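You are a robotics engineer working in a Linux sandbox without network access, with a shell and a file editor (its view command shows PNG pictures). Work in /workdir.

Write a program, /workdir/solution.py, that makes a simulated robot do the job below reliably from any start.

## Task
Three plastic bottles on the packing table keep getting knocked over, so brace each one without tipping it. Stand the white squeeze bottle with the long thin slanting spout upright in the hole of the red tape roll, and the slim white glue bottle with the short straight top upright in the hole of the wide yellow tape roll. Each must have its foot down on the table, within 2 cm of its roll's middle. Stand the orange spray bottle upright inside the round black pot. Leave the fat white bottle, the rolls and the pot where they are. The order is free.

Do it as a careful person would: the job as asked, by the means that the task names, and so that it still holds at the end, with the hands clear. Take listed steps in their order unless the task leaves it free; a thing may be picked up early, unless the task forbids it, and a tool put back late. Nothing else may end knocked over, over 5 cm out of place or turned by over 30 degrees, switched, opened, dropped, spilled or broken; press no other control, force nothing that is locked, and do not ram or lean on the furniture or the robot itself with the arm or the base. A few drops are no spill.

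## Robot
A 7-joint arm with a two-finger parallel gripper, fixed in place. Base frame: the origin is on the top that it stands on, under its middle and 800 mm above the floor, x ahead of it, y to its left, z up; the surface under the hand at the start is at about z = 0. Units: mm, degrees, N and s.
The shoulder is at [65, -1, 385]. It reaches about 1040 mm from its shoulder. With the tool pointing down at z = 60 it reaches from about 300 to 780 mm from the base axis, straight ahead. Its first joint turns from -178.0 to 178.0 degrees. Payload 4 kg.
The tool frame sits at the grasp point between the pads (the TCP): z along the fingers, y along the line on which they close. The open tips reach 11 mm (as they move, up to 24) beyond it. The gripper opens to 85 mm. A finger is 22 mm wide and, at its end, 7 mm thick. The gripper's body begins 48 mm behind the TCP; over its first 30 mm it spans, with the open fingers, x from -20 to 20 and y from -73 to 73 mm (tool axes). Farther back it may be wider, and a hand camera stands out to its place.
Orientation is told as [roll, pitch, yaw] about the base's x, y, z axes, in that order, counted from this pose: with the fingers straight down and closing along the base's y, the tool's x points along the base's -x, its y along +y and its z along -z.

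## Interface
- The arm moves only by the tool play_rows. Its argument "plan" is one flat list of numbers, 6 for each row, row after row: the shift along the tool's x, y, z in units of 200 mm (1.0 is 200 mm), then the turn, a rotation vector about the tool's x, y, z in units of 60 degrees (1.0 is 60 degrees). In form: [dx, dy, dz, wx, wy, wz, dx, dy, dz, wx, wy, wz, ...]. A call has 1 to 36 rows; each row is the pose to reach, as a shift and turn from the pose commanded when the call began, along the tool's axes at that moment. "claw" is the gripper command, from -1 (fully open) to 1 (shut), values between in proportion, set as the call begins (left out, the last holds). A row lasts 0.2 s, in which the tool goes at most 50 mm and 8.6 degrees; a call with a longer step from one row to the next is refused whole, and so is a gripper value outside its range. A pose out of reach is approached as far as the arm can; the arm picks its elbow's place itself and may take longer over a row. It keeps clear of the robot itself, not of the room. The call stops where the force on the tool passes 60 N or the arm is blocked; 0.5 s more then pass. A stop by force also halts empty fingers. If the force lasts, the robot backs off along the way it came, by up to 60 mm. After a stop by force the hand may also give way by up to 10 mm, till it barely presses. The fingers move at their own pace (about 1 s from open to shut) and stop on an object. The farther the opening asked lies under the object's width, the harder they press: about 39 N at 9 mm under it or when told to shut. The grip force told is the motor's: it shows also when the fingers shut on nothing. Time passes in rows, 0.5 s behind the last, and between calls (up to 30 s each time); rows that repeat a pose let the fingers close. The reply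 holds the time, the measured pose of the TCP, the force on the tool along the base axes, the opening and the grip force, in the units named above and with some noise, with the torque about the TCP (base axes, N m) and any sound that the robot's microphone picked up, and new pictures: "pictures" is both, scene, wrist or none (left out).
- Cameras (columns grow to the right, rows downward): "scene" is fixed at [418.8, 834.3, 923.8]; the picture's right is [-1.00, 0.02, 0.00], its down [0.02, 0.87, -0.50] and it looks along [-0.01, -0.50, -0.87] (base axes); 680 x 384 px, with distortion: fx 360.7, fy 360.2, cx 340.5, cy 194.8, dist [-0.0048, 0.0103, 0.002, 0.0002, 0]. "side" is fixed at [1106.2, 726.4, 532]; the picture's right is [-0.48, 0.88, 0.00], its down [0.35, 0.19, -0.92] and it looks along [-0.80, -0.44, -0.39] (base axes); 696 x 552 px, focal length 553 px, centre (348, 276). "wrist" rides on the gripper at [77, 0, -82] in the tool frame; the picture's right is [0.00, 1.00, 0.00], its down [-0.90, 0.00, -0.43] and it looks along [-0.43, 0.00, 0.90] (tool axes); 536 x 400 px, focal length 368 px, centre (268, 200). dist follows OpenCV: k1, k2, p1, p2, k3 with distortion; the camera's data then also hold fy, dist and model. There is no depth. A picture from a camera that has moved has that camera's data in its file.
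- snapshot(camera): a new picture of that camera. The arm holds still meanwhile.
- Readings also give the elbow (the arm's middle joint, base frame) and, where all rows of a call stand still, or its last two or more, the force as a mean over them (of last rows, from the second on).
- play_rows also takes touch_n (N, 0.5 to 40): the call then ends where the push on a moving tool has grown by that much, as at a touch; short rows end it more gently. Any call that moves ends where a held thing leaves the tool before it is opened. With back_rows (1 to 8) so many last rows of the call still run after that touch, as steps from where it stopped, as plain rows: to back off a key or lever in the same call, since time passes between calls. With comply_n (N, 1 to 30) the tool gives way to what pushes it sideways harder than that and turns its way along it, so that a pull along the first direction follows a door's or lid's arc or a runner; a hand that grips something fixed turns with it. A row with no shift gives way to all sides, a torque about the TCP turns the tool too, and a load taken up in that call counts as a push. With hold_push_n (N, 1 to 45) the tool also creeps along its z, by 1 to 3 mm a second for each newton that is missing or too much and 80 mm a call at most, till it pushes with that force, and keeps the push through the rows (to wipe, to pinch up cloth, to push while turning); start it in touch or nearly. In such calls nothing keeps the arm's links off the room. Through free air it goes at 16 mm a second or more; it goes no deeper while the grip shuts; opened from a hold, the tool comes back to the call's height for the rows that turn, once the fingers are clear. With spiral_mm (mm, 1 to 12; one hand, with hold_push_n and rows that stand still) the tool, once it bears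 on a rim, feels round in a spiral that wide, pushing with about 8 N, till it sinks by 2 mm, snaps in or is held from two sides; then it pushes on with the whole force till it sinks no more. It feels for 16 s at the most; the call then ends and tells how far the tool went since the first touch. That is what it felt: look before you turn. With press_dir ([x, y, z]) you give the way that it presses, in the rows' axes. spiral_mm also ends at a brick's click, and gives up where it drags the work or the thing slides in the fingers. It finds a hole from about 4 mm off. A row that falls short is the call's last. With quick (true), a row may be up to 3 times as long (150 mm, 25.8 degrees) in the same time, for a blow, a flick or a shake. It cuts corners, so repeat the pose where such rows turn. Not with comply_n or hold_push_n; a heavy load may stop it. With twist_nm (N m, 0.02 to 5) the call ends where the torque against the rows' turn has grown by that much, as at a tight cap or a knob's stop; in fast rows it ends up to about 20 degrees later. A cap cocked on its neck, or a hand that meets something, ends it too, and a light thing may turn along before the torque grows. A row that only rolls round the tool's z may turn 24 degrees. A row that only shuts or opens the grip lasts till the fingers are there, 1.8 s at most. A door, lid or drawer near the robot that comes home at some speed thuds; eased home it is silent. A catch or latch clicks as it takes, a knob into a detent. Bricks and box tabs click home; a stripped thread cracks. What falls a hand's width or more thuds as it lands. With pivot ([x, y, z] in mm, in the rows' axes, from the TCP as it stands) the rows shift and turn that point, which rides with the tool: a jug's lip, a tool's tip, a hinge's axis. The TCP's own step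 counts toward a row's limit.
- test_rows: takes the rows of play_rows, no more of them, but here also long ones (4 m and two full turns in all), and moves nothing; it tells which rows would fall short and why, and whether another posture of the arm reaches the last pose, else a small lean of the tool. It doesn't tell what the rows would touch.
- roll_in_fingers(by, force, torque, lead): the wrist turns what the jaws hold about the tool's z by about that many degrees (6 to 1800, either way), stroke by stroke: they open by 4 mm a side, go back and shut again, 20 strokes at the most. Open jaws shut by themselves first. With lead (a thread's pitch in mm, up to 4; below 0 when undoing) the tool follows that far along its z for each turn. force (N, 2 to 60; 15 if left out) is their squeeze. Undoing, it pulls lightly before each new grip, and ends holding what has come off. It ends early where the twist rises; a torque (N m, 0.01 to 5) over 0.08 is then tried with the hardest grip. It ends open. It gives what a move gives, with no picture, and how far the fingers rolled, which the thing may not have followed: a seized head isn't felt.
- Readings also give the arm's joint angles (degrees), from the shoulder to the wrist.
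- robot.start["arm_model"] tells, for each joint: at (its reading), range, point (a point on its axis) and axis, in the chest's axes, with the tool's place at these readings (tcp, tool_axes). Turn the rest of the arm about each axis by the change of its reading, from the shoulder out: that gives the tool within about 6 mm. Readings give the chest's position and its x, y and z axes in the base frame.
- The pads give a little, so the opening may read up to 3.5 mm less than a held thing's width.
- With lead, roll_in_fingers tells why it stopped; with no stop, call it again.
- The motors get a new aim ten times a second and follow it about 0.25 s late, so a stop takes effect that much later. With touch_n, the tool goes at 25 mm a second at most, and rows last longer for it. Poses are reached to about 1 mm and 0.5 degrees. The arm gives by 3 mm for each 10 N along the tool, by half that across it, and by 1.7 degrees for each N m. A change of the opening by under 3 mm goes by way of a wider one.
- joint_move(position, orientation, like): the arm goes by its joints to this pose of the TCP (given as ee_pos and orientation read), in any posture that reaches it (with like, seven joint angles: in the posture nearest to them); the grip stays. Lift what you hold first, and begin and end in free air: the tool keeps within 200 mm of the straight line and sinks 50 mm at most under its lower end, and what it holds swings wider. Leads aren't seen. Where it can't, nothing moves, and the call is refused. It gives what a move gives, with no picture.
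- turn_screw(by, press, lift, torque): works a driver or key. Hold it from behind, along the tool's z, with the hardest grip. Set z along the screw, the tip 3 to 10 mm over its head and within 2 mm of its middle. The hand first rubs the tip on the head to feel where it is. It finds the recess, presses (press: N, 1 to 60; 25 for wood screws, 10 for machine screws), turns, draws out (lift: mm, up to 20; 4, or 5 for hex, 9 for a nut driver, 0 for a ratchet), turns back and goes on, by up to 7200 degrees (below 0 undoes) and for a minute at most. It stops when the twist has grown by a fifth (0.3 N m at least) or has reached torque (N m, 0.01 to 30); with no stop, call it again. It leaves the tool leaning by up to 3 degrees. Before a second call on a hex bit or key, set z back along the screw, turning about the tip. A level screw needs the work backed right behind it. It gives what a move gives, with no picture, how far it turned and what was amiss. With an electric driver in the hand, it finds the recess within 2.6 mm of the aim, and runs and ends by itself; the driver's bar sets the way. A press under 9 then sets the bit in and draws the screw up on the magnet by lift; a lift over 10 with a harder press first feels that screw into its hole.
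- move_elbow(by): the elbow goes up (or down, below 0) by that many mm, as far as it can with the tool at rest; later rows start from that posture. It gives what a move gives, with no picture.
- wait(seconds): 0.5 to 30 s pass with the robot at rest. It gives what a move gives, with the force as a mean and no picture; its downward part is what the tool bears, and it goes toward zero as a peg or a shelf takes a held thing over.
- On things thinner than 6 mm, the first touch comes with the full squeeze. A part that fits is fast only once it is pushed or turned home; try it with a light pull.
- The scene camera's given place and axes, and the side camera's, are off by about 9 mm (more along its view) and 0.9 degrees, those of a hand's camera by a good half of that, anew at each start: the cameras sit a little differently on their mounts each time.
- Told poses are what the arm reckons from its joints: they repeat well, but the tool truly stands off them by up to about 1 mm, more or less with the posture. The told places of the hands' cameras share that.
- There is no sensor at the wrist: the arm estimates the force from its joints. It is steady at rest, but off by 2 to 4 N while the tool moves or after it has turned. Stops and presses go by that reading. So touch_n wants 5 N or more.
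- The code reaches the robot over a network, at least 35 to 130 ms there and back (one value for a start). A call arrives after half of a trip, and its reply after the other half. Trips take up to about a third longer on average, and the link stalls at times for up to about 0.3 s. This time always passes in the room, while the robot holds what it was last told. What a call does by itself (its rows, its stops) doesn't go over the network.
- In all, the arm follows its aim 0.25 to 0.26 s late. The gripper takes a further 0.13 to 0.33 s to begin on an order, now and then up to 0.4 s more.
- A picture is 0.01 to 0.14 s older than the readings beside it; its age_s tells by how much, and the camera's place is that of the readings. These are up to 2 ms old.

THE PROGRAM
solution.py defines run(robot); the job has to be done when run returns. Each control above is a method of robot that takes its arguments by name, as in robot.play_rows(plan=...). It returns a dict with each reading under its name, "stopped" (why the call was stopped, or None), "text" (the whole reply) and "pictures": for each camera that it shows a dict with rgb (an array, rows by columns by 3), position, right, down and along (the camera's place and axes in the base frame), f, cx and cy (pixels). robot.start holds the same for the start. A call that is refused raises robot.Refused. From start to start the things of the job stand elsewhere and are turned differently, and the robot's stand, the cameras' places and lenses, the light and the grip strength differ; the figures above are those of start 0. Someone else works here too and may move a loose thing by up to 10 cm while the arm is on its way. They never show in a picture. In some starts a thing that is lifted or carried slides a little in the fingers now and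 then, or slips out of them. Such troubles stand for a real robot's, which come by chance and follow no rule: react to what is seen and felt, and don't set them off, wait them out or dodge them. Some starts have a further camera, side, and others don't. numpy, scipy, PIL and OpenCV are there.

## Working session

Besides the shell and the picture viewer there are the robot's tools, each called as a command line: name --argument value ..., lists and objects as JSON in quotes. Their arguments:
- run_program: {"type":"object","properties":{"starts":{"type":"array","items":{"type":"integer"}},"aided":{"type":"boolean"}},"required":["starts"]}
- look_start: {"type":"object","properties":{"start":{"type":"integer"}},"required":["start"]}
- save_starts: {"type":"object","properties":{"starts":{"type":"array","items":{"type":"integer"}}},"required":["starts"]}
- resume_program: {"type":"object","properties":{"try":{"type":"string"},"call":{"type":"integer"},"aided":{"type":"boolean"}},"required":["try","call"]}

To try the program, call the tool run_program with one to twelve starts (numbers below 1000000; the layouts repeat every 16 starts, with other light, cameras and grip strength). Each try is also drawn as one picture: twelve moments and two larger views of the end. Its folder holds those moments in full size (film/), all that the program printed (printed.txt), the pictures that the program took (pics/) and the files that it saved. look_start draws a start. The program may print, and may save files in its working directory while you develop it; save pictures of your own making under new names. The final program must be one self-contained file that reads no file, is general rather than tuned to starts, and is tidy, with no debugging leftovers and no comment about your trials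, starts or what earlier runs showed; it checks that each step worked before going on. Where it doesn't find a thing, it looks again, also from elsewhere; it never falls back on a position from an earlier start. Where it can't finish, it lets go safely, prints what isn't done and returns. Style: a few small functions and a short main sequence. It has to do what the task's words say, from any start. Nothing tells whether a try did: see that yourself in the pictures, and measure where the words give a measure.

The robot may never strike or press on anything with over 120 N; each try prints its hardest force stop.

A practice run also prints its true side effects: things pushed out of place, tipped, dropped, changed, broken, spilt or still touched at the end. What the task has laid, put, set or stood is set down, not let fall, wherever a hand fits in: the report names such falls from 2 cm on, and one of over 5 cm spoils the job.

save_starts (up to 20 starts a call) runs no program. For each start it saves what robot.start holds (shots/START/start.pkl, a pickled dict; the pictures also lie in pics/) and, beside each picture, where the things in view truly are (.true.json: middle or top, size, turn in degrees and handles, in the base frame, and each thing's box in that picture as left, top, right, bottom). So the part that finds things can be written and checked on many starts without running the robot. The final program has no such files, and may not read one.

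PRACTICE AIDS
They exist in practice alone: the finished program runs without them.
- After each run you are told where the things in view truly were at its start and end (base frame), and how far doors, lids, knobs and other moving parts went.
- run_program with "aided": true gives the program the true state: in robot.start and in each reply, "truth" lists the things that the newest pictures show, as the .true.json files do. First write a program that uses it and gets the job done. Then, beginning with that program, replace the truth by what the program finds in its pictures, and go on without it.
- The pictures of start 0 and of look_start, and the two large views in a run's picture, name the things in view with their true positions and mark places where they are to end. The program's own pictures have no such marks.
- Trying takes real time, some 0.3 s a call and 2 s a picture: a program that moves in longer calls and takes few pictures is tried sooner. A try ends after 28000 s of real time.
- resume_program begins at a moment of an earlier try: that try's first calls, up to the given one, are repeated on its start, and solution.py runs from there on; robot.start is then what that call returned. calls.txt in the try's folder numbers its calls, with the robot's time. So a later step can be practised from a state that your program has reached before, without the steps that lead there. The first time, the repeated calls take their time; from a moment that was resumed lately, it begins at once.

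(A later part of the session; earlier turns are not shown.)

run_program --starts '[32,33,34,35,36,37,38,39,25,42,44,46]' --aided true

```text
start 32: the program crashed; ended at 1 s after 1 calls; force stops 0; side effects: none; picture: runs/012_start32/film.png
truly, at the start (base frame, mm): wash bottle middle [454.0, 670.0, 102.0], turned 5.0 degrees; packing table middle [1053.0, 545.0, -400.0], turned -135.0 degrees; glue bottle middle [767.0, 197.0, 68.0], turned 61.0 degrees; small spray bottle middle [612.0, 169.0, 112.0], turned 133.0 degrees; small spray bottle trigger middle [633.0, 147.0, 180.0], turned to -0.0 degrees (shut 0.0, open 20.0); hand coder middle [404.0, 148.0, 103.0], turned -135.0 degrees; roll of packing tape middle [441.0, 407.0, 25.0], turned -135.0 degrees; alcohol bottle middle [509.0, 580.0, 103.0], turned -135.0 degrees; slop pot middle [198.0, 247.0, 50.0], turned -120.0 degrees; tape roll middle [231.0, 405.0, 24.0], turned -135.0 degrees; sorting tray middle [583.0, 576.0, 58.0], turned -135.0 degrees
truly, at the end (base frame, mm): wash bottle middle [454.0, 670.0, 102.0], turned 5.0 degrees; packing table middle [1053.0, 545.0, -400.0], turned -135.0 degrees; glue bottle middle [767.0, 197.0, 68.0], turned 61.0 degrees; small spray bottle middle [612.0, 169.0, 112.0], turned 133.0 degrees; small spray bottle trigger middle [633.0, 147.0, 180.0], turned to -0.0 degrees (shut 0.0, open 20.0); hand coder middle [404.0, 148.0, 103.0], turned -135.0 degrees; roll of packing tape middle [441.0, 407.0, 25.0], turned -135.0 degrees; alcohol bottle middle [509.0, 580.0, 103.0], turned -135.0 degrees; slop pot middle [198.0, 247.0, 50.0], turned -120.0 degrees; tape roll middle [231.0, 405.0, 24.0], turned -135.0 degrees
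truly, parts that move: small spray bottle trigger turns from 0 (shut) to 20 (open) degrees: -0 at the start, -0 to -0 on the way, -0 at the end
weep()
    ~~~~~~~~~~^^
  File "solution.py", line 1112, in f
    try: r=g(*a,**k)
           ~^^^^^^^^
  File "solution.py", line 878, in sweep
    self.overview = self.arm.look_from([lookout(bearing, 60 + shift, 22) for bearing in bearings[:4]]
                    ~~~~~~~~~~~~~~~~~~^^^^^^^^^^^^^^^^^^^^^^^^^^^^^^^^^^^^^^^^^^^^^^^^^^^^^^^^^^^^^^^
                                       + [lookout(bearing, shift) for bearing in bearings[::-1]])
                                       ^^^^^^^^^^^^^^^^^^^^^^^^^^^^^^^^^^^^^^^^^^^^^^^^^^^^^^^^^^
  File "solution.py", line 833, in look_from
    self.travel(pose)
    ~~~~~~~~~~~^^^^^^
  File "solution.py", line 810, in travel
    self.rise()
    ~~~~~~~~~^^
  File "solution.py", line 796, in rise
    self.play([raised(self.pose)], 45)
    ~~~~~~~~~^^^^^^^^^^^^^^^^^^^^^^^^^
  File "solution.py", line 779, in play
    if not self.call(self.robot.play_rows, plan=plan, **options) or self.reading["stopped"]:
           ~~~~~~~~~^^^^^^^^^^^^^^^^^^^^^^^^^^^^^^^^^^^^^^^^^^^^
  File "solution.py", line 761, in call
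    self.reading = control(**arguments)
                   ~~~~~~~^^^^^^^^^^^^^
  File "solution.py", line 1102, in f
    else: s.now=r; note(s.n,n[:4],*[r[k] for k in('time_s','ee_pos','joint angles','ft_force','gripper_width','finger_force')],(r['stopped'] or '')[:70])
                   ~~~~^^^^^^^^^^^^^^^^^^^^^^^^^^^^^^^^^^^^^^^^^^^^^^^^^^^^^^^^^^^^^^^^^^^^^^^^^^^^^^^^^^^^^^^^^^^^^^^^^^^^^^^^^^^^^^^^^^^^^^^^^^^^^^^^^^
  File "solution.py", line 1089, in note
    def note(*a): print(*a,file=F,flush=True)
                  ~~~~~^^^^^^^^^^^^^^^^^^^^^^
TypeError: print() got an unexpected keyword argument 'file'

During handling of the above exception, another exception occurred:

Traceback (most recent call last):
  File "solution.py", line 1127, in run
    except Exception: print(traceback.format_exc()[-600:])
                      ~~~~~^^^^^^^^^^^^^^^^^^^^^^^^^^^^^^^
  File "solution.py", line 1107, in print
    def print(*a): _print(*a); note('# PRINT',*a)
                               ~~~~^^^^^^^^^^^^^^
  File "solution.py", line 1089, in note
    def note(*a): print(*a,file=F,flush=True)
                  ~~~~~^^^^^^^^^^^^^^^^^^^^^^
TypeError: print() got an unexpected keyword argument 'file'

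start 33: the program crashed; ended at 1 s after 1 calls; force stops 0; side effects: none; picture: runs/012_start33/film.png
truly, at the start (base frame, mm): wash bottle middle [454.0, 812.0, 102.0], turned 5.0 degrees; packing table middle [1053.0, 686.0, -400.0], turned -135.0 degrees; glue bottle middle [774.0, 79.0, 68.0], turned 125.0 degrees; small spray bottle middle [747.0, 372.0, 112.0], turned 159.0 degrees; slop pot top [199.0, 286.0, 4.0], turned -98.0 degrees; hand coder middle [404.0, 289.0, 103.0], turned -135.0 degrees; roll of packing tape middle [462.0, 384.0, 25.0], turned -135.0 degrees; slop pot middle [199.0, 286.0, 50.0], turned -98.0 degrees; tape roll middle [279.0, 646.0, 24.0], turned -135.0 degrees; alcohol bottle middle [509.0, 721.0, 103.0], turned -135.0 degrees
truly, at the end (base frame, mm): wash bottle middle [454.0, 812.0, 102.0], turned 5.0 degrees; packing table middle [1053.0, 686.0, -400.0], turned -135.0 degrees; glue bottle middle [774.0, 79.0, 68.0], turned 125.0 degrees; small spray bottle middle [747.0, 372.0, 112.0], turned 159.0 degrees; slop pot top [199.0, 286.0, 4.0], turned -98.0 degrees; hand coder middle [404.0, 289.0, 103.0], turned -135.0 degrees; roll of packing tape middle [462.0, 384.0, 25.0], turned -135.0 degrees; slop pot middle [199.0, 286.0, 50.0], turned -98.0 degrees
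weep()
    ~~~~~~~~~~^^
  File "solution.py", line 1112, in f
    try: r=g(*a,**k)
           ~^^^^^^^^
  File "solution.py", line 878, in sweep
    self.overview = self.arm.look_from([lookout(bearing, 60 + shift, 22) for bearing in bearings[:4]]
                    ~~~~~~~~~~~~~~~~~~^^^^^^^^^^^^^^^^^^^^^^^^^^^^^^^^^^^^^^^^^^^^^^^^^^^^^^^^^^^^^^^
                                       + [lookout(bearing, shift) for bearing in bearings[::-1]])
                                       ^^^^^^^^^^^^^^^^^^^^^^^^^^^^^^^^^^^^^^^^^^^^^^^^^^^^^^^^^^
  File "solution.py", line 833, in look_from
    self.travel(pose)
    ~~~~~~~~~~~^^^^^^
  File "solution.py", line 810, in travel
    self.rise()
    ~~~~~~~~~^^
  File "solution.py", line 796, in rise
    self.play([raised(self.pose)], 45)
    ~~~~~~~~~^^^^^^^^^^^^^^^^^^^^^^^^^
  File "solution.py", line 779, in play
    if not self.call(self.robot.play_rows, plan=plan, **options) or self.reading["stopped"]:
           ~~~~~~~~~^^^^^^^^^^^^^^^^^^^^^^^^^^^^^^^^^^^^^^^^^^^^
  File "solution.py", line 761, in call
    self.reading = control(**arguments)
                   ~~~~~~~^^^^^^^^^^^^^
  File "solution.py", line 1102, in f
    else: s.now=r; note(s.n,n[:4],*[r[k] for k in('time_s','ee_pos','joint angles','ft_force','gripper_width','finger_force')],(r['stopped'] or '')[:70])
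                   ~~~~^^^^^^^^^^^^^^^^^^^^^^^^^^^^^^^^^^^^^^^^^^^^^^^^^^^^^^^^^^^^^^^^^^^^^^^^^^^^^^^^^^^^^^^^^^^^^^^^^^^^^^^^^^^^^^^^^^^^^^^^^^^^^^^^^^
  File "solution.py", line 1089, in note
    def note(*a): print(*a,file=F,flush=True)
                  ~~~~~^^^^^^^^^^^^^^^^^^^^^^
TypeError: print() got an unexpected keyword argument 'file'

During handling of the above exception, another exception occurred:

Traceback (most recent call last):
  File "solution.py", line 1127, in run
    except Exception: print(traceback.format_exc()[-600:])
                      ~~~~~^^^^^^^^^^^^^^^^^^^^^^^^^^^^^^^
  File "solution.py", line 1107, in print
    def print(*a): _print(*a); note('# PRINT',*a)
                               ~~~~^^^^^^^^^^^^^^
  File "solution.py", line 1089, in note
    def note(*a): print(*a,file=F,flush=True)
                  ~~~~~^^^^^^^^^^^^^^^^^^^^^^
TypeError: print() got an unexpected keyword argument 'file'

start 34: the program crashed; ended at 1 s after 1 calls; force stops 0; side effects: none; picture: runs/012_start34/film.png
truly, at the start (base frame, mm): wash bottle middle [524.0, 670.0, 102.0], turned 5.0 degrees; packing table middle [1124.0, 545.0, -400.0], turned -135.0 degrees; glue bottle middle [630.0, 55.0, 68.0], turned 156.0 degrees; small spray bottle middle [920.0, 243.0, 112.0], turned 101.0 degrees; slop pot top [252.0, 444.0, 4.0], turned -79.0 degrees; hand coder middle [474.0, 148.0, 103.0], turned -135.0 degrees; coiled green belt middle [665.0, -269.0, 10.0], turned -135.0 degrees
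truly, at the end (base frame, mm): wash bottle middle [524.0, 670.0, 102.0], turned 5.0 degrees; packing table middle [1124.0, 545.0, -400.0], turned -135.0 degrees; glue bottle middle [630.0, 55.0, 68.0], turned 156.0 degrees; small spray bottle middle [920.0, 243.0, 112.0], turned 101.0 degrees; slop pot top [252.0, 444.0, 4.0], turned -79.0 degrees; hand coder middle [474.0, 148.0, 103.0], turned -135.0 degrees; coiled green belt middle [665.0, -269.0, 10.0], turned -135.0 degrees
weep()
    ~~~~~~~~~~^^
  File "solution.py", line 1112, in f
    try: r=g(*a,**k)
           ~^^^^^^^^
  File "solution.py", line 878, in sweep
    self.overview = self.arm.look_from([lookout(bearing, 60 + shift, 22) for bearing in bearings[:4]]
                    ~~~~~~~~~~~~~~~~~~^^^^^^^^^^^^^^^^^^^^^^^^^^^^^^^^^^^^^^^^^^^^^^^^^^^^^^^^^^^^^^^
                                       + [lookout(bearing, shift) for bearing in bearings[::-1]])
                                       ^^^^^^^^^^^^^^^^^^^^^^^^^^^^^^^^^^^^^^^^^^^^^^^^^^^^^^^^^^
  File "solution.py", line 833, in look_from
    self.travel(pose)
    ~~~~~~~~~~~^^^^^^
  File "solution.py", line 810, in travel
    self.rise()
    ~~~~~~~~~^^
  File "solution.py", line 796, in rise
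    self.play([raised(self.pose)], 45)
    ~~~~~~~~~^^^^^^^^^^^^^^^^^^^^^^^^^
  File "solution.py", line 779, in play
    if not self.call(self.robot.play_rows, plan=plan, **options) or self.reading["stopped"]:
           ~~~~~~~~~^^^^^^^^^^^^^^^^^^^^^^^^^^^^^^^^^^^^^^^^^^^^
  File "solution.py", line 761, in call
    self.reading = control(**arguments)
                   ~~~~~~~^^^^^^^^^^^^^
  File "solution.py", line 1102, in f
    else: s.now=r; note(s.n,n[:4],*[r[k] for k in('time_s','ee_pos','joint angles','ft_force','gripper_width','finger_force')],(r['stopped'] or '')[:70])
                   ~~~~^^^^^^^^^^^^^^^^^^^^^^^^^^^^^^^^^^^^^^^^^^^^^^^^^^^^^^^^^^^^^^^^^^^^^^^^^^^^^^^^^^^^^^^^^^^^^^^^^^^^^^^^^^^^^^^^^^^^^^^^^^^^^^^^^^
  File "solution.py", line 1089, in note
    def note(*a): print(*a,file=F,flush=True)
                  ~~~~~^^^^^^^^^^^^^^^^^^^^^^
TypeError: print() got an unexpected keyword argument 'file'

During handling of the above exception, another exception occurred:

Traceback (most recent call last):
  File "solution.py", line 1127, in run
    except Exception: print(traceback.format_exc()[-600:])
                      ~~~~~^^^^^^^^^^^^^^^^^^^^^^^^^^^^^^^
  File "solution.py", line 1107, in print
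    def print(*a): _print(*a); note('# PRINT',*a)
                               ~~~~^^^^^^^^^^^^^^
  File "solution.py", line 1089, in note
    def note(*a): print(*a,file=F,flush=True)
                  ~~~~~^^^^^^^^^^^^^^^^^^^^^^
TypeError: print() got an unexpected keyword argument 'file'

start 35: the program crashed; ended at 1 s after 1 calls; force stops 0; side effects: none; picture: runs/012_start35/film.png
truly, at the start (base frame, mm): wash bottle middle [489.0, 705.0, 102.0], turned 5.0 degrees; packing table middle [1089.0, 580.0, -400.0], turned -135.0 degrees; glue bottle middle [958.0, 80.0, 68.0], turned -149.0 degrees; small spray bottle middle [891.0, 454.0, 112.0], turned 143.0 degrees; slop pot top [242.0, 211.0, 4.0], turned -116.0 degrees; hand coder middle [439.0, 183.0, 103.0], turned -135.0 degrees; coiled green belt middle [629.0, -233.0, 10.0], turned -135.0 degrees
truly, at the end (base frame, mm): wash bottle middle [489.0, 705.0, 102.0], turned 5.0 degrees; packing table middle [1089.0, 580.0, -400.0], turned -135.0 degrees; glue bottle middle [958.0, 80.0, 68.0], turned -149.0 degrees; small spray bottle middle [891.0, 454.0, 112.0], turned 143.0 degrees; slop pot top [242.0, 211.0, 4.0], turned -116.0 degrees; hand coder middle [439.0, 183.0, 103.0], turned -135.0 degrees; coiled green belt middle [629.0, -233.0, 10.0], turned -135.0 degrees
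weep()
    ~~~~~~~~~~^^
  File "solution.py", line 1112, in f
    try: r=g(*a,**k)
           ~^^^^^^^^
  File "solution.py", line 878, in sweep
    self.overview = self.arm.look_from([lookout(bearing, 60 + shift, 22) for bearing in bearings[:4]]
                    ~~~~~~~~~~~~~~~~~~^^^^^^^^^^^^^^^^^^^^^^^^^^^^^^^^^^^^^^^^^^^^^^^^^^^^^^^^^^^^^^^
                                       + [lookout(bearing, shift) for bearing in bearings[::-1]])
                                       ^^^^^^^^^^^^^^^^^^^^^^^^^^^^^^^^^^^^^^^^^^^^^^^^^^^^^^^^^^
  File "solution.py", line 833, in look_from
    self.travel(pose)
    ~~~~~~~~~~~^^^^^^
  File "solution.py", line 810, in travel
    self.rise()
    ~~~~~~~~~^^
  File "solution.py", line 796, in rise
    self.play([raised(self.pose)], 45)
    ~~~~~~~~~^^^^^^^^^^^^^^^^^^^^^^^^^
  File "solution.py", line 779, in play
    if not self.call(self.robot.play_rows, plan=plan, **options) or self.reading["stopped"]:
           ~~~~~~~~~^^^^^^^^^^^^^^^^^^^^^^^^^^^^^^^^^^^^^^^^^^^^
  File "solution.py", line 761, in call
    self.reading = control(**arguments)
                   ~~~~~~~^^^^^^^^^^^^^
  File "solution.py", line 1102, in f
    else: s.now=r; note(s.n,n[:4],*[r[k] for k in('time_s','ee_pos','joint angles','ft_force','gripper_width','finger_force')],(r['stopped'] or '')[:70])
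                   ~~~~^^^^^^^^^^^^^^^^^^^^^^^^^^^^^^^^^^^^^^^^^^^^^^^^^^^^^^^^^^^^^^^^^^^^^^^^^^^^^^^^^^^^^^^^^^^^^^^^^^^^^^^^^^^^^^^^^^^^^^^^^^^^^^^^^^
  File "solution.py", line 1089, in note
    def note(*a): print(*a,file=F,flush=True)
                  ~~~~~^^^^^^^^^^^^^^^^^^^^^^
TypeError: print() got an unexpected keyword argument 'file'

During handling of the above exception, another exception occurred:

Traceback (most recent call last):
  File "solution.py", line 1127, in run
    except Exception: print(traceback.format_exc()[-600:])
                      ~~~~~^^^^^^^^^^^^^^^^^^^^^^^^^^^^^^^
  File "solution.py", line 1107, in print
    def print(*a): _print(*a); note('# PRINT',*a)
                               ~~~~^^^^^^^^^^^^^^
  File "solution.py", line 1089, in note
    def note(*a): print(*a,file=F,flush=True)
                  ~~~~~^^^^^^^^^^^^^^^^^^^^^^
TypeError: print() got an unexpected keyword argument 'file'

start 36: the program crashed; ended at 1 s after 1 calls; force stops 0; side effects: none; picture: runs/012_start36/film.png
truly, at the start (base frame, mm): wash bottle middle [454.0, 670.0, 102.0], turned 5.0 degrees; packing table middle [1053.0, 545.0, -400.0], turned -135.0 degrees; glue bottle middle [692.0, 316.0, 68.0], turned -173.0 degrees; small spray bottle middle [651.0, 156.0, 112.0], turned -131.0 degrees; small spray bottle trigger middle [671.0, 179.0, 180.0], turned to -0.0 degrees (shut 0.0, open 20.0); hand coder middle [404.0, 148.0, 103.0], turned -135.0 degrees; coiled green belt middle [594.0, -269.0, 10.0], turned -135.0 degrees; roll of packing tape middle [553.0, 290.0, 25.0], turned -135.0 degrees
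truly, at the end (base frame, mm): wash bottle middle [454.0, 670.0, 102.0], turned 5.0 degrees; packing table middle [1053.0, 545.0, -400.0], turned -135.0 degrees; glue bottle middle [692.0, 316.0, 68.0], turned -173.0 degrees; small spray bottle middle [651.0, 156.0, 112.0], turned -131.0 degrees; small spray bottle trigger middle [671.0, 179.0, 180.0], turned to -0.0 degrees (shut 0.0, open 20.0); hand coder middle [404.0, 148.0, 103.0], turned -135.0 degrees; coiled green belt middle [594.0, -269.0, 10.0], turned -135.0 degrees
truly, parts that move: small spray bottle trigger turns from 0 (shut) to 20 (open) degrees: -0 at the start, -0 to -0 on the way, -0 at the end
weep()
    ~~~~~~~~~~^^
  File "solution.py", line 1112, in f
    try: r=g(*a,**k)
           ~^^^^^^^^
  File "solution.py", line 878, in sweep
    self.overview = self.arm.look_from([lookout(bearing, 60 + shift, 22) for bearing in bearings[:4]]
                    ~~~~~~~~~~~~~~~~~~^^^^^^^^^^^^^^^^^^^^^^^^^^^^^^^^^^^^^^^^^^^^^^^^^^^^^^^^^^^^^^^
                                       + [lookout(bearing, shift) for bearing in bearings[::-1]])
                                       ^^^^^^^^^^^^^^^^^^^^^^^^^^^^^^^^^^^^^^^^^^^^^^^^^^^^^^^^^^
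  File "solution.py", line 833, in look_from
    self.travel(pose)
    ~~~~~~~~~~~^^^^^^
  File "solution.py", line 810, in travel
    self.rise()
    ~~~~~~~~~^^
  File "solution.py", line 796, in rise
    self.play([raised(self.pose)], 45)
    ~~~~~~~~~^^^^^^^^^^^^^^^^^^^^^^^^^
  File "solution.py", line 779, in play
    if not self.call(self.robot.play_rows, plan=plan, **options) or self.reading["stopped"]:
           ~~~~~~~~~^^^^^^^^^^^^^^^^^^^^^^^^^^^^^^^^^^^^^^^^^^^^
  File "solution.py", line 761, in call
    self.reading = control(**arguments)
                   ~~~~~~~^^^^^^^^^^^^^
  File "solution.py", line 1102, in f
    else: s.now=r; note(s.n,n[:4],*[r[k] for k in('time_s','ee_pos','joint angles','ft_force','gripper_width','finger_force')],(r['stopped'] or '')[:70])
                   ~~~~^^^^^^^^^^^^^^^^^^^^^^^^^^^^^^^^^^^^^^^^^^^^^^^^^^^^^^^^^^^^^^^^^^^^^^^^^^^^^^^^^^^^^^^^^^^^^^^^^^^^^^^^^^^^^^^^^^^^^^^^^^^^^^^^^^
  File "solution.py", line 1089, in note
    def note(*a): print(*a,file=F,flush=True)
                  ~~~~~^^^^^^^^^^^^^^^^^^^^^^
TypeError: print() got an unexpected keyword argument 'file'

During handling of the above exception, another exception occurred:

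Traceback (most recent call last):
  File "solution.py", line 1127, in run
    except Exception: print(traceback.format_exc()[-600:])
                      ~~~~~^^^^^^^^^^^^^^^^^^^^^^^^^^^^^^^
  File "solution.py", line 1107, in print
    def print(*a): _print(*a); note('# PRINT',*a)
                               ~~~~^^^^^^^^^^^^^^
  File "solution.py", line 1089, in note
    def note(*a): print(*a,file=F,flush=True)
                  ~~~~~^^^^^^^^^^^^^^^^^^^^^^
TypeError: print() got an unexpected keyword argument 'file'

start 37: the program crashed; ended at 1 s after 1 calls; force stops 0; side effects: none; picture: runs/012_start37/film.png
truly, at the start (base frame, mm): wash bottle middle [418.0, 705.0, 102.0], turned 5.0 degrees; packing table middle [1018.0, 580.0, -400.0], turned -135.0 degrees; glue bottle middle [793.0, 81.0, 68.0], turned -171.0 degrees; small spray bottle middle [654.0, 294.0, 112.0], turned 28.0 degrees; small spray bottle trigger middle [627.0, 280.0, 180.0], turned to -0.0 degrees (shut 0.0, open 20.0); hand coder middle [368.0, 183.0, 103.0], turned -135.0 degrees; roll of packing tape middle [532.0, 228.0, 25.0], turned -135.0 degrees; tape roll middle [366.0, 477.0, 24.0], turned -135.0 degrees; alcohol bottle middle [474.0, 615.0, 103.0], turned -135.0 degrees
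truly, at the end (base frame, mm): wash bottle middle [418.0, 705.0, 102.0], turned 5.0 degrees; packing table middle [1018.0, 580.0, -400.0], turned -135.0 degrees; glue bottle middle [793.0, 81.0, 68.0], turned -171.0 degrees; small spray bottle middle [654.0, 294.0, 112.0], turned 28.0 degrees; small spray bottle trigger middle [627.0, 280.0, 180.0], turned to -0.0 degrees (shut 0.0, open 20.0); hand coder middle [368.0, 183.0, 103.0], turned -135.0 degrees; roll of packing tape middle [532.0, 228.0, 25.0], turned -135.0 degrees; tape roll middle [366.0, 477.0, 24.0], turned -135.0 degrees
truly, parts that move: small spray bottle trigger turns from 0 (shut) to 20 (open) degrees: -0 at the start, -0 to -0 on the way, -0 at the end
weep()
    ~~~~~~~~~~^^
  File "solution.py", line 1112, in f
    try: r=g(*a,**k)
           ~^^^^^^^^
  File "solution.py", line 878, in sweep
    self.overview = self.arm.look_from([lookout(bearing, 60 + shift, 22) for bearing in bearings[:4]]
                    ~~~~~~~~~~~~~~~~~~^^^^^^^^^^^^^^^^^^^^^^^^^^^^^^^^^^^^^^^^^^^^^^^^^^^^^^^^^^^^^^^
                                       + [lookout(bearing, shift) for bearing in bearings[::-1]])
                                       ^^^^^^^^^^^^^^^^^^^^^^^^^^^^^^^^^^^^^^^^^^^^^^^^^^^^^^^^^^
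  File "solution.py", line 833, in look_from
    self.travel(pose)
    ~~~~~~~~~~~^^^^^^
  File "solution.py", line 810, in travel
    self.rise()
    ~~~~~~~~~^^
  File "solution.py", line 796, in rise
    self.play([raised(self.pose)], 45)
    ~~~~~~~~~^^^^^^^^^^^^^^^^^^^^^^^^^
  File "solution.py", line 779, in play
    if not self.call(self.robot.play_rows, plan=plan, **options) or self.reading["stopped"]:
           ~~~~~~~~~^^^^^^^^^^^^^^^^^^^^^^^^^^^^^^^^^^^^^^^^^^^^
  File "solution.py", line 761, in call
    self.reading = control(**arguments)
                   ~~~~~~~^^^^^^^^^^^^^
  File "solution.py", line 1102, in f
    else: s.now=r; note(s.n,n[:4],*[r[k] for k in('time_s','ee_pos','joint angles','ft_force','gripper_width','finger_force')],(r['stopped'] or '')[:70])
                   ~~~~^^^^^^^^^^^^^^^^^^^^^^^^^^^^^^^^^^^^^^^^^^^^^^^^^^^^^^^^^^^^^^^^^^^^^^^^^^^^^^^^^^^^^^^^^^^^^^^^^^^^^^^^^^^^^^^^^^^^^^^^^^^^^^^^^^
  File "solution.py", line 1089, in note
    def note(*a): print(*a,file=F,flush=True)
                  ~~~~~^^^^^^^^^^^^^^^^^^^^^^
TypeError: print() got an unexpected keyword argument 'file'

During handling of the above exception, another exception occurred:

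Traceback (most recent call last):
  File "solution.py", line 1127, in run
    except Exception: print(traceback.format_exc()[-600:])
                      ~~~~~^^^^^^^^^^^^^^^^^^^^^^^^^^^^^^^
  File "solution.py", line 1107, in print
    def print(*a): _print(*a); note('# PRINT',*a)
                               ~~~~^^^^^^^^^^^^^^
  File "solution.py", line 1089, in note
    def note(*a): print(*a,file=F,flush=True)
                  ~~~~~^^^^^^^^^^^^^^^^^^^^^^
TypeError: print() got an unexpected keyword argument 'file'

start 38: the program crashed; ended at 1 s after 1 calls; force stops 0; side effects: none; picture: runs/012_start38/film.png
truly, at the start (base frame, mm): wash bottle middle [418.0, 705.0, 102.0], turned 5.0 degrees; packing table middle [1018.0, 580.0, -400.0], turned -135.0 degrees; glue bottle middle [725.0, 173.0, 68.0], turned -70.0 degrees; small spray bottle middle [778.0, 436.0, 112.0], turned 52.0 degrees; slop pot top [133.0, 368.0, 4.0], turned 8.0 degrees; hand coder middle [368.0, 183.0, 103.0], turned -135.0 degrees; roll of packing tape middle [401.0, 446.0, 25.0], turned -135.0 degrees; slop pot middle [133.0, 368.0, 50.0], turned 8.0 degrees; tape roll middle [307.0, 542.0, 24.0], turned -135.0 degrees; alcohol bottle middle [474.0, 615.0, 103.0], turned -135.0 degrees; small spray bottle trigger middle [759.0, 412.0, 180.0], turned to -0.0 degrees (shut 0.0, open 20.0); sorting tray middle [548.0, 612.0, 58.0], turned -135.0 degrees
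truly, at the end (base frame, mm): wash bottle middle [418.0, 705.0, 102.0], turned 5.0 degrees; packing table middle [1018.0, 580.0, -400.0], turned -135.0 degrees; glue bottle middle [725.0, 173.0, 68.0], turned -70.0 degrees; small spray bottle middle [778.0, 436.0, 112.0], turned 52.0 degrees; slop pot top [133.0, 368.0, 4.0], turned 8.0 degrees; hand coder middle [368.0, 183.0, 103.0], turned -135.0 degrees; roll of packing tape middle [401.0, 446.0, 25.0], turned -135.0 degrees; slop pot middle [133.0, 368.0, 50.0], turned 8.0 degrees; small spray bottle trigger middle [759.0, 412.0, 180.0], turned to -0.0 degrees (shut 0.0, open 20.0)
truly, parts that move: small spray bottle trigger turns from 0 (shut) to 20 (open) degrees: -0 at the start, -0 to -0 on the way, -0 at the end
weep()
    ~~~~~~~~~~^^
  File "solution.py", line 1112, in f
    try: r=g(*a,**k)
           ~^^^^^^^^
  File "solution.py", line 878, in sweep
    self.overview = self.arm.look_from([lookout(bearing, 60 + shift, 22) for bearing in bearings[:4]]
                    ~~~~~~~~~~~~~~~~~~^^^^^^^^^^^^^^^^^^^^^^^^^^^^^^^^^^^^^^^^^^^^^^^^^^^^^^^^^^^^^^^
                                       + [lookout(bearing, shift) for bearing in bearings[::-1]])
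                                       ^^^^^^^^^^^^^^^^^^^^^^^^^^^^^^^^^^^^^^^^^^^^^^^^^^^^^^^^^^
  File "solution.py", line 833, in look_from
    self.travel(pose)
    ~~~~~~~~~~~^^^^^^
  File "solution.py", line 810, in travel
    self.rise()
    ~~~~~~~~~^^
  File "solution.py", line 796, in rise
    self.play([raised(self.pose)], 45)
    ~~~~~~~~~^^^^^^^^^^^^^^^^^^^^^^^^^
  File "solution.py", line 779, in play
    if not self.call(self.robot.play_rows, plan=plan, **options) or self.reading["stopped"]:
           ~~~~~~~~~^^^^^^^^^^^^^^^^^^^^^^^^^^^^^^^^^^^^^^^^^^^^
  File "solution.py", line 761, in call
    self.reading = control(**arguments)
                   ~~~~~~~^^^^^^^^^^^^^
  File "solution.py", line 1102, in f
    else: s.now=r; note(s.n,n[:4],*[r[k] for k in('time_s','ee_pos','joint angles','ft_force','gripper_width','finger_force')],(r['stopped'] or '')[:70])
                   ~~~~^^^^^^^^^^^^^^^^^^^^^^^^^^^^^^^^^^^^^^^^^^^^^^^^^^^^^^^^^^^^^^^^^^^^^^^^^^^^^^^^^^^^^^^^^^^^^^^^^^^^^^^^^^^^^^^^^^^^^^^^^^^^^^^^^^
  File "solution.py", line 1089, in note
    def note(*a): print(*a,file=F,flush=True)
                  ~~~~~^^^^^^^^^^^^^^^^^^^^^^
TypeError: print() got an unexpected keyword argument 'file'

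During handling of the above exception, another exception occurred:

Traceback (most recent call last):
  File "solution.py", line 1127, in run
    except Exception: print(traceback.format_exc()[-600:])
                      ~~~~~^^^^^^^^^^^^^^^^^^^^^^^^^^^^^^^
  File "solution.py", line 1107, in print
    def print(*a): _print(*a); note('# PRINT',*a)
                               ~~~~^^^^^^^^^^^^^^
  File "solution.py", line 1089, in note
    def note(*a): print(*a,file=F,flush=True)
                  ~~~~~^^^^^^^^^^^^^^^^^^^^^^
TypeError: print() got an unexpected keyword argument 'file'

start 39: the program crashed; ended at 1 s after 1 calls; force stops 0; side effects: none; picture: runs/012_start39/film.png
truly, at the start (base frame, mm): wash bottle middle [418.0, 705.0, 102.0], turned 5.0 degrees; packing table middle [1018.0, 580.0, -400.0], turned -135.0 degrees; glue bottle middle [613.0, 96.0, 68.0], turned -67.0 degrees; small spray bottle middle [743.0, 122.0, 112.0], turned 51.0 degrees; hand coder middle [368.0, 183.0, 103.0], turned -135.0 degrees; roll of packing tape middle [552.0, 237.0, 25.0], turned -135.0 degrees; alcohol bottle middle [474.0, 615.0, 103.0], turned -135.0 degrees; tape roll middle [274.0, 516.0, 24.0], turned -135.0 degrees; sorting tray middle [548.0, 612.0, 58.0], turned -135.0 degrees; small spray bottle trigger middle [724.0, 98.0, 180.0], turned to -0.0 degrees (shut 0.0, open 20.0)
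truly, at the end (base frame, mm): wash bottle middle [418.0, 705.0, 102.0], turned 5.0 degrees; packing table middle [1018.0, 580.0, -400.0], turned -135.0 degrees; glue bottle middle [613.0, 96.0, 68.0], turned -67.0 degrees; small spray bottle middle [743.0, 122.0, 112.0], turned 51.0 degrees; hand coder middle [368.0, 183.0, 103.0], turned -135.0 degrees; roll of packing tape middle [552.0, 237.0, 25.0], turned -135.0 degrees; alcohol bottle middle [474.0, 615.0, 103.0], turned -135.0 degrees; tape roll middle [274.0, 516.0, 24.0], turned -135.0 degrees; sorting tray middle [548.0, 612.0, 58.0], turned -135.0 degrees; small spray bottle trigger middle [724.0, 98.0, 180.0], turned to -0.0 degrees (shut 0.0, open 20.0)
truly, parts that move: small spray bottle trigger turns from 0 (shut) to 20 (open) degrees: -0 at the start, -0 to -0 on the way, -0 at the end
weep()
    ~~~~~~~~~~^^
  File "solution.py", line 1112, in f
    try: r=g(*a,**k)
           ~^^^^^^^^
  File "solution.py", line 878, in sweep
    self.overview = self.arm.look_from([lookout(bearing, 60 + shift, 22) for bearing in bearings[:4]]
                    ~~~~~~~~~~~~~~~~~~^^^^^^^^^^^^^^^^^^^^^^^^^^^^^^^^^^^^^^^^^^^^^^^^^^^^^^^^^^^^^^^
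                                       + [lookout(bearing, shift) for bearing in bearings[::-1]])
                                       ^^^^^^^^^^^^^^^^^^^^^^^^^^^^^^^^^^^^^^^^^^^^^^^^^^^^^^^^^^
  File "solution.py", line 833, in look_from
    self.travel(pose)
    ~~~~~~~~~~~^^^^^^
  File "solution.py", line 810, in travel
    self.rise()
    ~~~~~~~~~^^
  File "solution.py", line 796, in rise
    self.play([raised(self.pose)], 45)
    ~~~~~~~~~^^^^^^^^^^^^^^^^^^^^^^^^^
  File "solution.py", line 779, in play
    if not self.call(self.robot.play_rows, plan=plan, **options) or self.reading["stopped"]:
           ~~~~~~~~~^^^^^^^^^^^^^^^^^^^^^^^^^^^^^^^^^^^^^^^^^^^^
  File "solution.py", line 761, in call
    self.reading = control(**arguments)
                   ~~~~~~~^^^^^^^^^^^^^
  File "solution.py", line 1102, in f
    else: s.now=r; note(s.n,n[:4],*[r[k] for k in('time_s','ee_pos','joint angles','ft_force','gripper_width','finger_force')],(r['stopped'] or '')[:70])
                   ~~~~^^^^^^^^^^^^^^^^^^^^^^^^^^^^^^^^^^^^^^^^^^^^^^^^^^^^^^^^^^^^^^^^^^^^^^^^^^^^^^^^^^^^^^^^^^^^^^^^^^^^^^^^^^^^^^^^^^^^^^^^^^^^^^^^^^
  File "solution.py", line 1089, in note
    def note(*a): print(*a,file=F,flush=True)
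                  ~~~~~^^^^^^^^^^^^^^^^^^^^^^
TypeError: print() got an unexpected keyword argument 'file'

During handling of the above exception, another exception occurred:

Traceback (most recent call last):
  File "solution.py", line 1127, in run
    except Exception: print(traceback.format_exc()[-600:])
                      ~~~~~^^^^^^^^^^^^^^^^^^^^^^^^^^^^^^^
  File "solution.py", line 1107, in print
    def print(*a): _print(*a); note('# PRINT',*a)
                               ~~~~^^^^^^^^^^^^^^
  File "solution.py", line 1089, in note
    def note(*a): print(*a,file=F,flush=True)
                  ~~~~~^^^^^^^^^^^^^^^^^^^^^^
TypeError: print() got an unexpected keyword argument 'file'

start 25: the program crashed; ended at 1 s after 1 calls; force stops 0; side effects: none; picture: runs/012_start25/film.png
truly, at the start (base frame, mm): wash bottle middle [489.0, 635.0, 102.0], turned 5.0 degrees; packing table middle [1089.0, 509.0, -400.0], turned -135.0 degrees; glue bottle middle [653.0, 40.0, 68.0], turned 41.0 degrees; small spray bottle middle [849.0, 46.0, 112.0], turned 126.0 degrees; slop pot top [300.0, 488.0, 4.0], turned 83.0 degrees; slop pot middle [300.0, 488.0, 50.0], turned 83.0 degrees; tape roll middle [223.0, 332.0, 24.0], turned -135.0 degrees; alcohol bottle middle [544.0, 545.0, 103.0], turned -135.0 degrees; hand coder middle [439.0, 113.0, 103.0], turned -135.0 degrees; roll of packing tape middle [478.0, 216.0, 25.0], turned -135.0 degrees; sorting tray middle [619.0, 541.0, 58.0], turned -135.0 degrees
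truly, at the end (base frame, mm): wash bottle middle [489.0, 635.0, 102.0], turned 5.0 degrees; packing table middle [1089.0, 509.0, -400.0], turned -135.0 degrees; glue bottle middle [653.0, 40.0, 68.0], turned 41.0 degrees; small spray bottle middle [849.0, 46.0, 112.0], turned 126.0 degrees; slop pot top [300.0, 488.0, 4.0], turned 83.0 degrees; slop pot middle [300.0, 488.0, 50.0], turned 83.0 degrees; tape roll middle [223.0, 332.0, 24.0], turned -135.0 degrees; alcohol bottle middle [544.0, 545.0, 103.0], turned -135.0 degrees; hand coder middle [439.0, 113.0, 103.0], turned -135.0 degrees
weep()
    ~~~~~~~~~~^^
  File "solution.py", line 1112, in f
    try: r=g(*a,**k)
           ~^^^^^^^^
  File "solution.py", line 878, in sweep
    self.overview = self.arm.look_from([lookout(bearing, 60 + shift, 22) for bearing in bearings[:4]]
                    ~~~~~~~~~~~~~~~~~~^^^^^^^^^^^^^^^^^^^^^^^^^^^^^^^^^^^^^^^^^^^^^^^^^^^^^^^^^^^^^^^
                                       + [lookout(bearing, shift) for bearing in bearings[::-1]])
                                       ^^^^^^^^^^^^^^^^^^^^^^^^^^^^^^^^^^^^^^^^^^^^^^^^^^^^^^^^^^
  File "solution.py", line 833, in look_from
    self.travel(pose)
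    ~~~~~~~~~~~^^^^^^
  File "solution.py", line 810, in travel
    self.rise()
    ~~~~~~~~~^^
  File "solution.py", line 796, in rise
    self.play([raised(self.pose)], 45)
    ~~~~~~~~~^^^^^^^^^^^^^^^^^^^^^^^^^
  File "solution.py", line 779, in play
    if not self.call(self.robot.play_rows, plan=plan, **options) or self.reading["stopped"]:
           ~~~~~~~~~^^^^^^^^^^^^^^^^^^^^^^^^^^^^^^^^^^^^^^^^^^^^
  File "solution.py", line 761, in call
    self.reading = control(**arguments)
                   ~~~~~~~^^^^^^^^^^^^^
  File "solution.py", line 1102, in f
    else: s.now=r; note(s.n,n[:4],*[r[k] for k in('time_s','ee_pos','joint angles','ft_force','gripper_width','finger_force')],(r['stopped'] or '')[:70])
                   ~~~~^^^^^^^^^^^^^^^^^^^^^^^^^^^^^^^^^^^^^^^^^^^^^^^^^^^^^^^^^^^^^^^^^^^^^^^^^^^^^^^^^^^^^^^^^^^^^^^^^^^^^^^^^^^^^^^^^^^^^^^^^^^^^^^^^^
  File "solution.py", line 1089, in note
    def note(*a): print(*a,file=F,flush=True)
                  ~~~~~^^^^^^^^^^^^^^^^^^^^^^
TypeError: print() got an unexpected keyword argument 'file'

During handling of the above exception, another exception occurred:

Traceback (most recent call last):
  File "solution.py", line 1127, in run
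    except Exception: print(traceback.format_exc()[-600:])
                      ~~~~~^^^^^^^^^^^^^^^^^^^^^^^^^^^^^^^
  File "solution.py", line 1107, in print
    def print(*a): _print(*a); note('# PRINT',*a)
                               ~~~~^^^^^^^^^^^^^^
  File "solution.py", line 1089, in note
    def note(*a): print(*a,file=F,flush=True)
                  ~~~~~^^^^^^^^^^^^^^^^^^^^^^
TypeError: print() got an unexpected keyword argument 'file'

start 42: the program crashed; ended at 1 s after 1 calls; force stops 0; side effects: none; picture: runs/012_start42/film.png
truly, at the start (base frame, mm): wash bottle middle [454.0, 670.0, 102.0], turned 5.0 degrees; packing table middle [1054.0, 544.0, -400.0], turned -135.0 degrees; glue bottle middle [945.0, 17.0, 68.0], turned -57.0 degrees; small spray bottle middle [743.0, 349.0, 112.0], turned -67.0 degrees; slop pot top [184.0, 410.0, 4.0], turned -140.0 degrees; slop pot middle [184.0, 410.0, 50.0], turned -140.0 degrees; tape roll middle [313.0, 503.0, 24.0], turned -135.0 degrees
truly, at the end (base frame, mm): wash bottle middle [454.0, 670.0, 102.0], turned 5.0 degrees; packing table middle [1054.0, 544.0, -400.0], turned -135.0 degrees; glue bottle middle [945.0, 17.0, 68.0], turned -57.0 degrees; small spray bottle middle [743.0, 349.0, 112.0], turned -67.0 degrees; slop pot top [184.0, 410.0, 4.0], turned -140.0 degrees; slop pot middle [184.0, 410.0, 50.0], turned -140.0 degrees; tape roll middle [313.0, 503.0, 24.0], turned -135.0 degrees
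weep()
    ~~~~~~~~~~^^
  File "solution.py", line 1112, in f
    try: r=g(*a,**k)
           ~^^^^^^^^
  File "solution.py", line 878, in sweep
    self.overview = self.arm.look_from([lookout(bearing, 60 + shift, 22) for bearing in bearings[:4]]
                    ~~~~~~~~~~~~~~~~~~^^^^^^^^^^^^^^^^^^^^^^^^^^^^^^^^^^^^^^^^^^^^^^^^^^^^^^^^^^^^^^^
                                       + [lookout(bearing, shift) for bearing in bearings[::-1]])
                                       ^^^^^^^^^^^^^^^^^^^^^^^^^^^^^^^^^^^^^^^^^^^^^^^^^^^^^^^^^^
  File "solution.py", line 833, in look_from
    self.travel(pose)
    ~~~~~~~~~~~^^^^^^
  File "solution.py", line 810, in travel
    self.rise()
    ~~~~~~~~~^^
  File "solution.py", line 796, in rise
    self.play([raised(self.pose)], 45)
    ~~~~~~~~~^^^^^^^^^^^^^^^^^^^^^^^^^
  File "solution.py", line 779, in play
    if not self.call(self.robot.play_rows, plan=plan, **options) or self.reading["stopped"]:
           ~~~~~~~~~^^^^^^^^^^^^^^^^^^^^^^^^^^^^^^^^^^^^^^^^^^^^
  File "solution.py", line 761, in call
    self.reading = control(**arguments)
                   ~~~~~~~^^^^^^^^^^^^^
  File "solution.py", line 1102, in f
    else: s.now=r; note(s.n,n[:4],*[r[k] for k in('time_s','ee_pos','joint angles','ft_force','gripper_width','finger_force')],(r['stopped'] or '')[:70])
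                   ~~~~^^^^^^^^^^^^^^^^^^^^^^^^^^^^^^^^^^^^^^^^^^^^^^^^^^^^^^^^^^^^^^^^^^^^^^^^^^^^^^^^^^^^^^^^^^^^^^^^^^^^^^^^^^^^^^^^^^^^^^^^^^^^^^^^^^
  File "solution.py", line 1089, in note
    def note(*a): print(*a,file=F,flush=True)
                  ~~~~~^^^^^^^^^^^^^^^^^^^^^^
TypeError: print() got an unexpected keyword argument 'file'

During handling of the above exception, another exception occurred:

Traceback (most recent call last):
  File "solution.py", line 1127, in run
    except Exception: print(traceback.format_exc()[-600:])
                      ~~~~~^^^^^^^^^^^^^^^^^^^^^^^^^^^^^^^
  File "solution.py", line 1107, in print
    def print(*a): _print(*a); note('# PRINT',*a)
                               ~~~~^^^^^^^^^^^^^^
  File "solution.py", line 1089, in note
    def note(*a): print(*a,file=F,flush=True)
                  ~~~~~^^^^^^^^^^^^^^^^^^^^^^
TypeError: print() got an unexpected keyword argument 'file'

start 44: the program crashed; ended at 1 s after 1 calls; force stops 0; side effects: none; picture: runs/012_start44/film.png
truly, at the start (base frame, mm): wash bottle middle [489.0, 635.0, 102.0], turned 5.0 degrees; packing table middle [1089.0, 509.0, -400.0], turned -135.0 degrees; glue bottle middle [752.0, 157.0, 68.0], turned 166.0 degrees; small spray bottle middle [857.0, 348.0, 112.0], turned 62.0 degrees; slop pot top [385.0, 404.0, 4.0], turned -113.0 degrees; slop pot middle [385.0, 404.0, 50.0], turned -113.0 degrees; alcohol bottle middle [544.0, 544.0, 103.0], turned -135.0 degrees; tape roll middle [267.0, 200.0, 24.0], turned -135.0 degrees; hand coder middle [439.0, 113.0, 103.0], turned -135.0 degrees; sorting tray middle [619.0, 541.0, 58.0], turned -135.0 degrees
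truly, at the end (base frame, mm): wash bottle middle [489.0, 635.0, 102.0], turned 5.0 degrees; packing table middle [1089.0, 509.0, -400.0], turned -135.0 degrees; glue bottle middle [752.0, 157.0, 68.0], turned 166.0 degrees; small spray bottle middle [857.0, 348.0, 112.0], turned 62.0 degrees; slop pot top [385.0, 404.0, 4.0], turned -113.0 degrees; slop pot middle [385.0, 404.0, 50.0], turned -113.0 degrees; alcohol bottle middle [544.0, 544.0, 103.0], turned -135.0 degrees; tape roll middle [267.0, 200.0, 24.0], turned -135.0 degrees
weep()
    ~~~~~~~~~~^^
  File "solution.py", line 1112, in f
    try: r=g(*a,**k)
           ~^^^^^^^^
  File "solution.py", line 878, in sweep
    self.overview = self.arm.look_from([lookout(bearing, 60 + shift, 22) for bearing in bearings[:4]]
                    ~~~~~~~~~~~~~~~~~~^^^^^^^^^^^^^^^^^^^^^^^^^^^^^^^^^^^^^^^^^^^^^^^^^^^^^^^^^^^^^^^
                                       + [lookout(bearing, shift) for bearing in bearings[::-1]])
                                       ^^^^^^^^^^^^^^^^^^^^^^^^^^^^^^^^^^^^^^^^^^^^^^^^^^^^^^^^^^
  File "solution.py", line 833, in look_from
    self.travel(pose)
    ~~~~~~~~~~~^^^^^^
  File "solution.py", line 810, in travel
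    self.rise()
    ~~~~~~~~~^^
  File "solution.py", line 796, in rise
    self.play([raised(self.pose)], 45)
    ~~~~~~~~~^^^^^^^^^^^^^^^^^^^^^^^^^
  File "solution.py", line 779, in play
    if not self.call(self.robot.play_rows, plan=plan, **options) or self.reading["stopped"]:
           ~~~~~~~~~^^^^^^^^^^^^^^^^^^^^^^^^^^^^^^^^^^^^^^^^^^^^
  File "solution.py", line 761, in call
    self.reading = control(**arguments)
                   ~~~~~~~^^^^^^^^^^^^^
  File "solution.py", line 1102, in f
    else: s.now=r; note(s.n,n[:4],*[r[k] for k in('time_s','ee_pos','joint angles','ft_force','gripper_width','finger_force')],(r['stopped'] or '')[:70])
                   ~~~~^^^^^^^^^^^^^^^^^^^^^^^^^^^^^^^^^^^^^^^^^^^^^^^^^^^^^^^^^^^^^^^^^^^^^^^^^^^^^^^^^^^^^^^^^^^^^^^^^^^^^^^^^^^^^^^^^^^^^^^^^^^^^^^^^^
  File "solution.py", line 1089, in note
    def note(*a): print(*a,file=F,flush=True)
                  ~~~~~^^^^^^^^^^^^^^^^^^^^^^
TypeError: print() got an unexpected keyword argument 'file'

During handling of the above exception, another exception occurred:

Traceback (most recent call last):
  File "solution.py", line 1127, in run
    except Exception: print(traceback.format_exc()[-600:])
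                      ~~~~~^^^^^^^^^^^^^^^^^^^^^^^^^^^^^^^
  File "solution.py", line 1107, in print
    def print(*a): _print(*a); note('# PRINT',*a)
                               ~~~~^^^^^^^^^^^^^^
  File "solution.py", line 1089, in note
    def note(*a): print(*a,file=F,flush=True)
                  ~~~~~^^^^^^^^^^^^^^^^^^^^^^
TypeError: print() got an unexpected keyword argument 'file'

start 46: the program crashed; ended at 1 s after 1 calls; force stops 0; side effects: none; picture: runs/012_start46/film.png
truly, at the start (base frame, mm): wash bottle middle [795.0, 153.0, 102.0], turned -40.0 degrees; packing table middle [1130.0, -360.0, -400.0], turned -180.0 degrees; glue bottle middle [572.0, -536.0, 68.0], turned 31.0 degrees; small spray bottle middle [873.0, -286.0, 112.0], turned 111.0 degrees; slop pot top [411.0, 57.0, 4.0], turned -45.0 degrees; hand coder middle [390.0, -181.0, 103.0], turned -180.0 degrees; roll of packing tape middle [542.0, -367.0, 25.0], turned -180.0 degrees; tape roll middle [619.0, -37.0, 24.0], turned -180.0 degrees; slop pot middle [411.0, 57.0, 50.0], turned -45.0 degrees
truly, at the end (base frame, mm): wash bottle middle [795.0, 153.0, 102.0], turned -40.0 degrees; packing table middle [1130.0, -360.0, -400.0], turned -180.0 degrees; glue bottle middle [572.0, -536.0, 68.0], turned 31.0 degrees; small spray bottle middle [873.0, -286.0, 112.0], turned 111.0 degrees; slop pot top [411.0, 57.0, 4.0], turned -45.0 degrees; hand coder middle [390.0, -181.0, 103.0], turned -180.0 degrees; roll of packing tape middle [542.0, -367.0, 25.0], turned -180.0 degrees; tape roll middle [619.0, -37.0, 24.0], turned -180.0 degrees
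weep()
    ~~~~~~~~~~^^
  File "solution.py", line 1112, in f
    try: r=g(*a,**k)
           ~^^^^^^^^
  File "solution.py", line 878, in sweep
    self.overview = self.arm.look_from([lookout(bearing, 60 + shift, 22) for bearing in bearings[:4]]
                    ~~~~~~~~~~~~~~~~~~^^^^^^^^^^^^^^^^^^^^^^^^^^^^^^^^^^^^^^^^^^^^^^^^^^^^^^^^^^^^^^^
                                       + [lookout(bearing, shift) for bearing in bearings[::-1]])
                                       ^^^^^^^^^^^^^^^^^^^^^^^^^^^^^^^^^^^^^^^^^^^^^^^^^^^^^^^^^^
  File "solution.py", line 833, in look_from
    self.travel(pose)
    ~~~~~~~~~~~^^^^^^
  File "solution.py", line 810, in travel
    self.rise()
    ~~~~~~~~~^^
  File "solution.py", line 796, in rise
    self.play([raised(self.pose)], 45)
    ~~~~~~~~~^^^^^^^^^^^^^^^^^^^^^^^^^
  File "solution.py", line 779, in play
    if not self.call(self.robot.play_rows, plan=plan, **options) or self.reading["stopped"]:
           ~~~~~~~~~^^^^^^^^^^^^^^^^^^^^^^^^^^^^^^^^^^^^^^^^^^^^
  File "solution.py", line 761, in call
    self.reading = control(**arguments)
                   ~~~~~~~^^^^^^^^^^^^^
  File "solution.py", line 1102, in f
    else: s.now=r; note(s.n,n[:4],*[r[k] for k in('time_s','ee_pos','joint angles','ft_force','gripper_width','finger_force')],(r['stopped'] or '')[:70])
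                   ~~~~^^^^^^^^^^^^^^^^^^^^^^^^^^^^^^^^^^^^^^^^^^^^^^^^^^^^^^^^^^^^^^^^^^^^^^^^^^^^^^^^^^^^^^^^^^^^^^^^^^^^^^^^^^^^^^^^^^^^^^^^^^^^^^^^^^
  File "solution.py", line 1089, in note
    def note(*a): print(*a,file=F,flush=True)
                  ~~~~~^^^^^^^^^^^^^^^^^^^^^^
TypeError: print() got an unexpected keyword argument 'file'

During handling of the above exception, another exception occurred:

Traceback (most recent call last):
  File "solution.py", line 1127, in run
    except Exception: print(traceback.format_exc()[-600:])
                      ~~~~~^^^^^^^^^^^^^^^^^^^^^^^^^^^^^^^
  File "solution.py", line 1107, in print
    def print(*a): _print(*a); note('# PRINT',*a)
                               ~~~~^^^^^^^^^^^^^^
  File "solution.py", line 1089, in note
    def note(*a): print(*a,file=F,flush=True)
                  ~~~~~^^^^^^^^^^^^^^^^^^^^^^
TypeError: print() got an unexpected keyword argument 'file'
```

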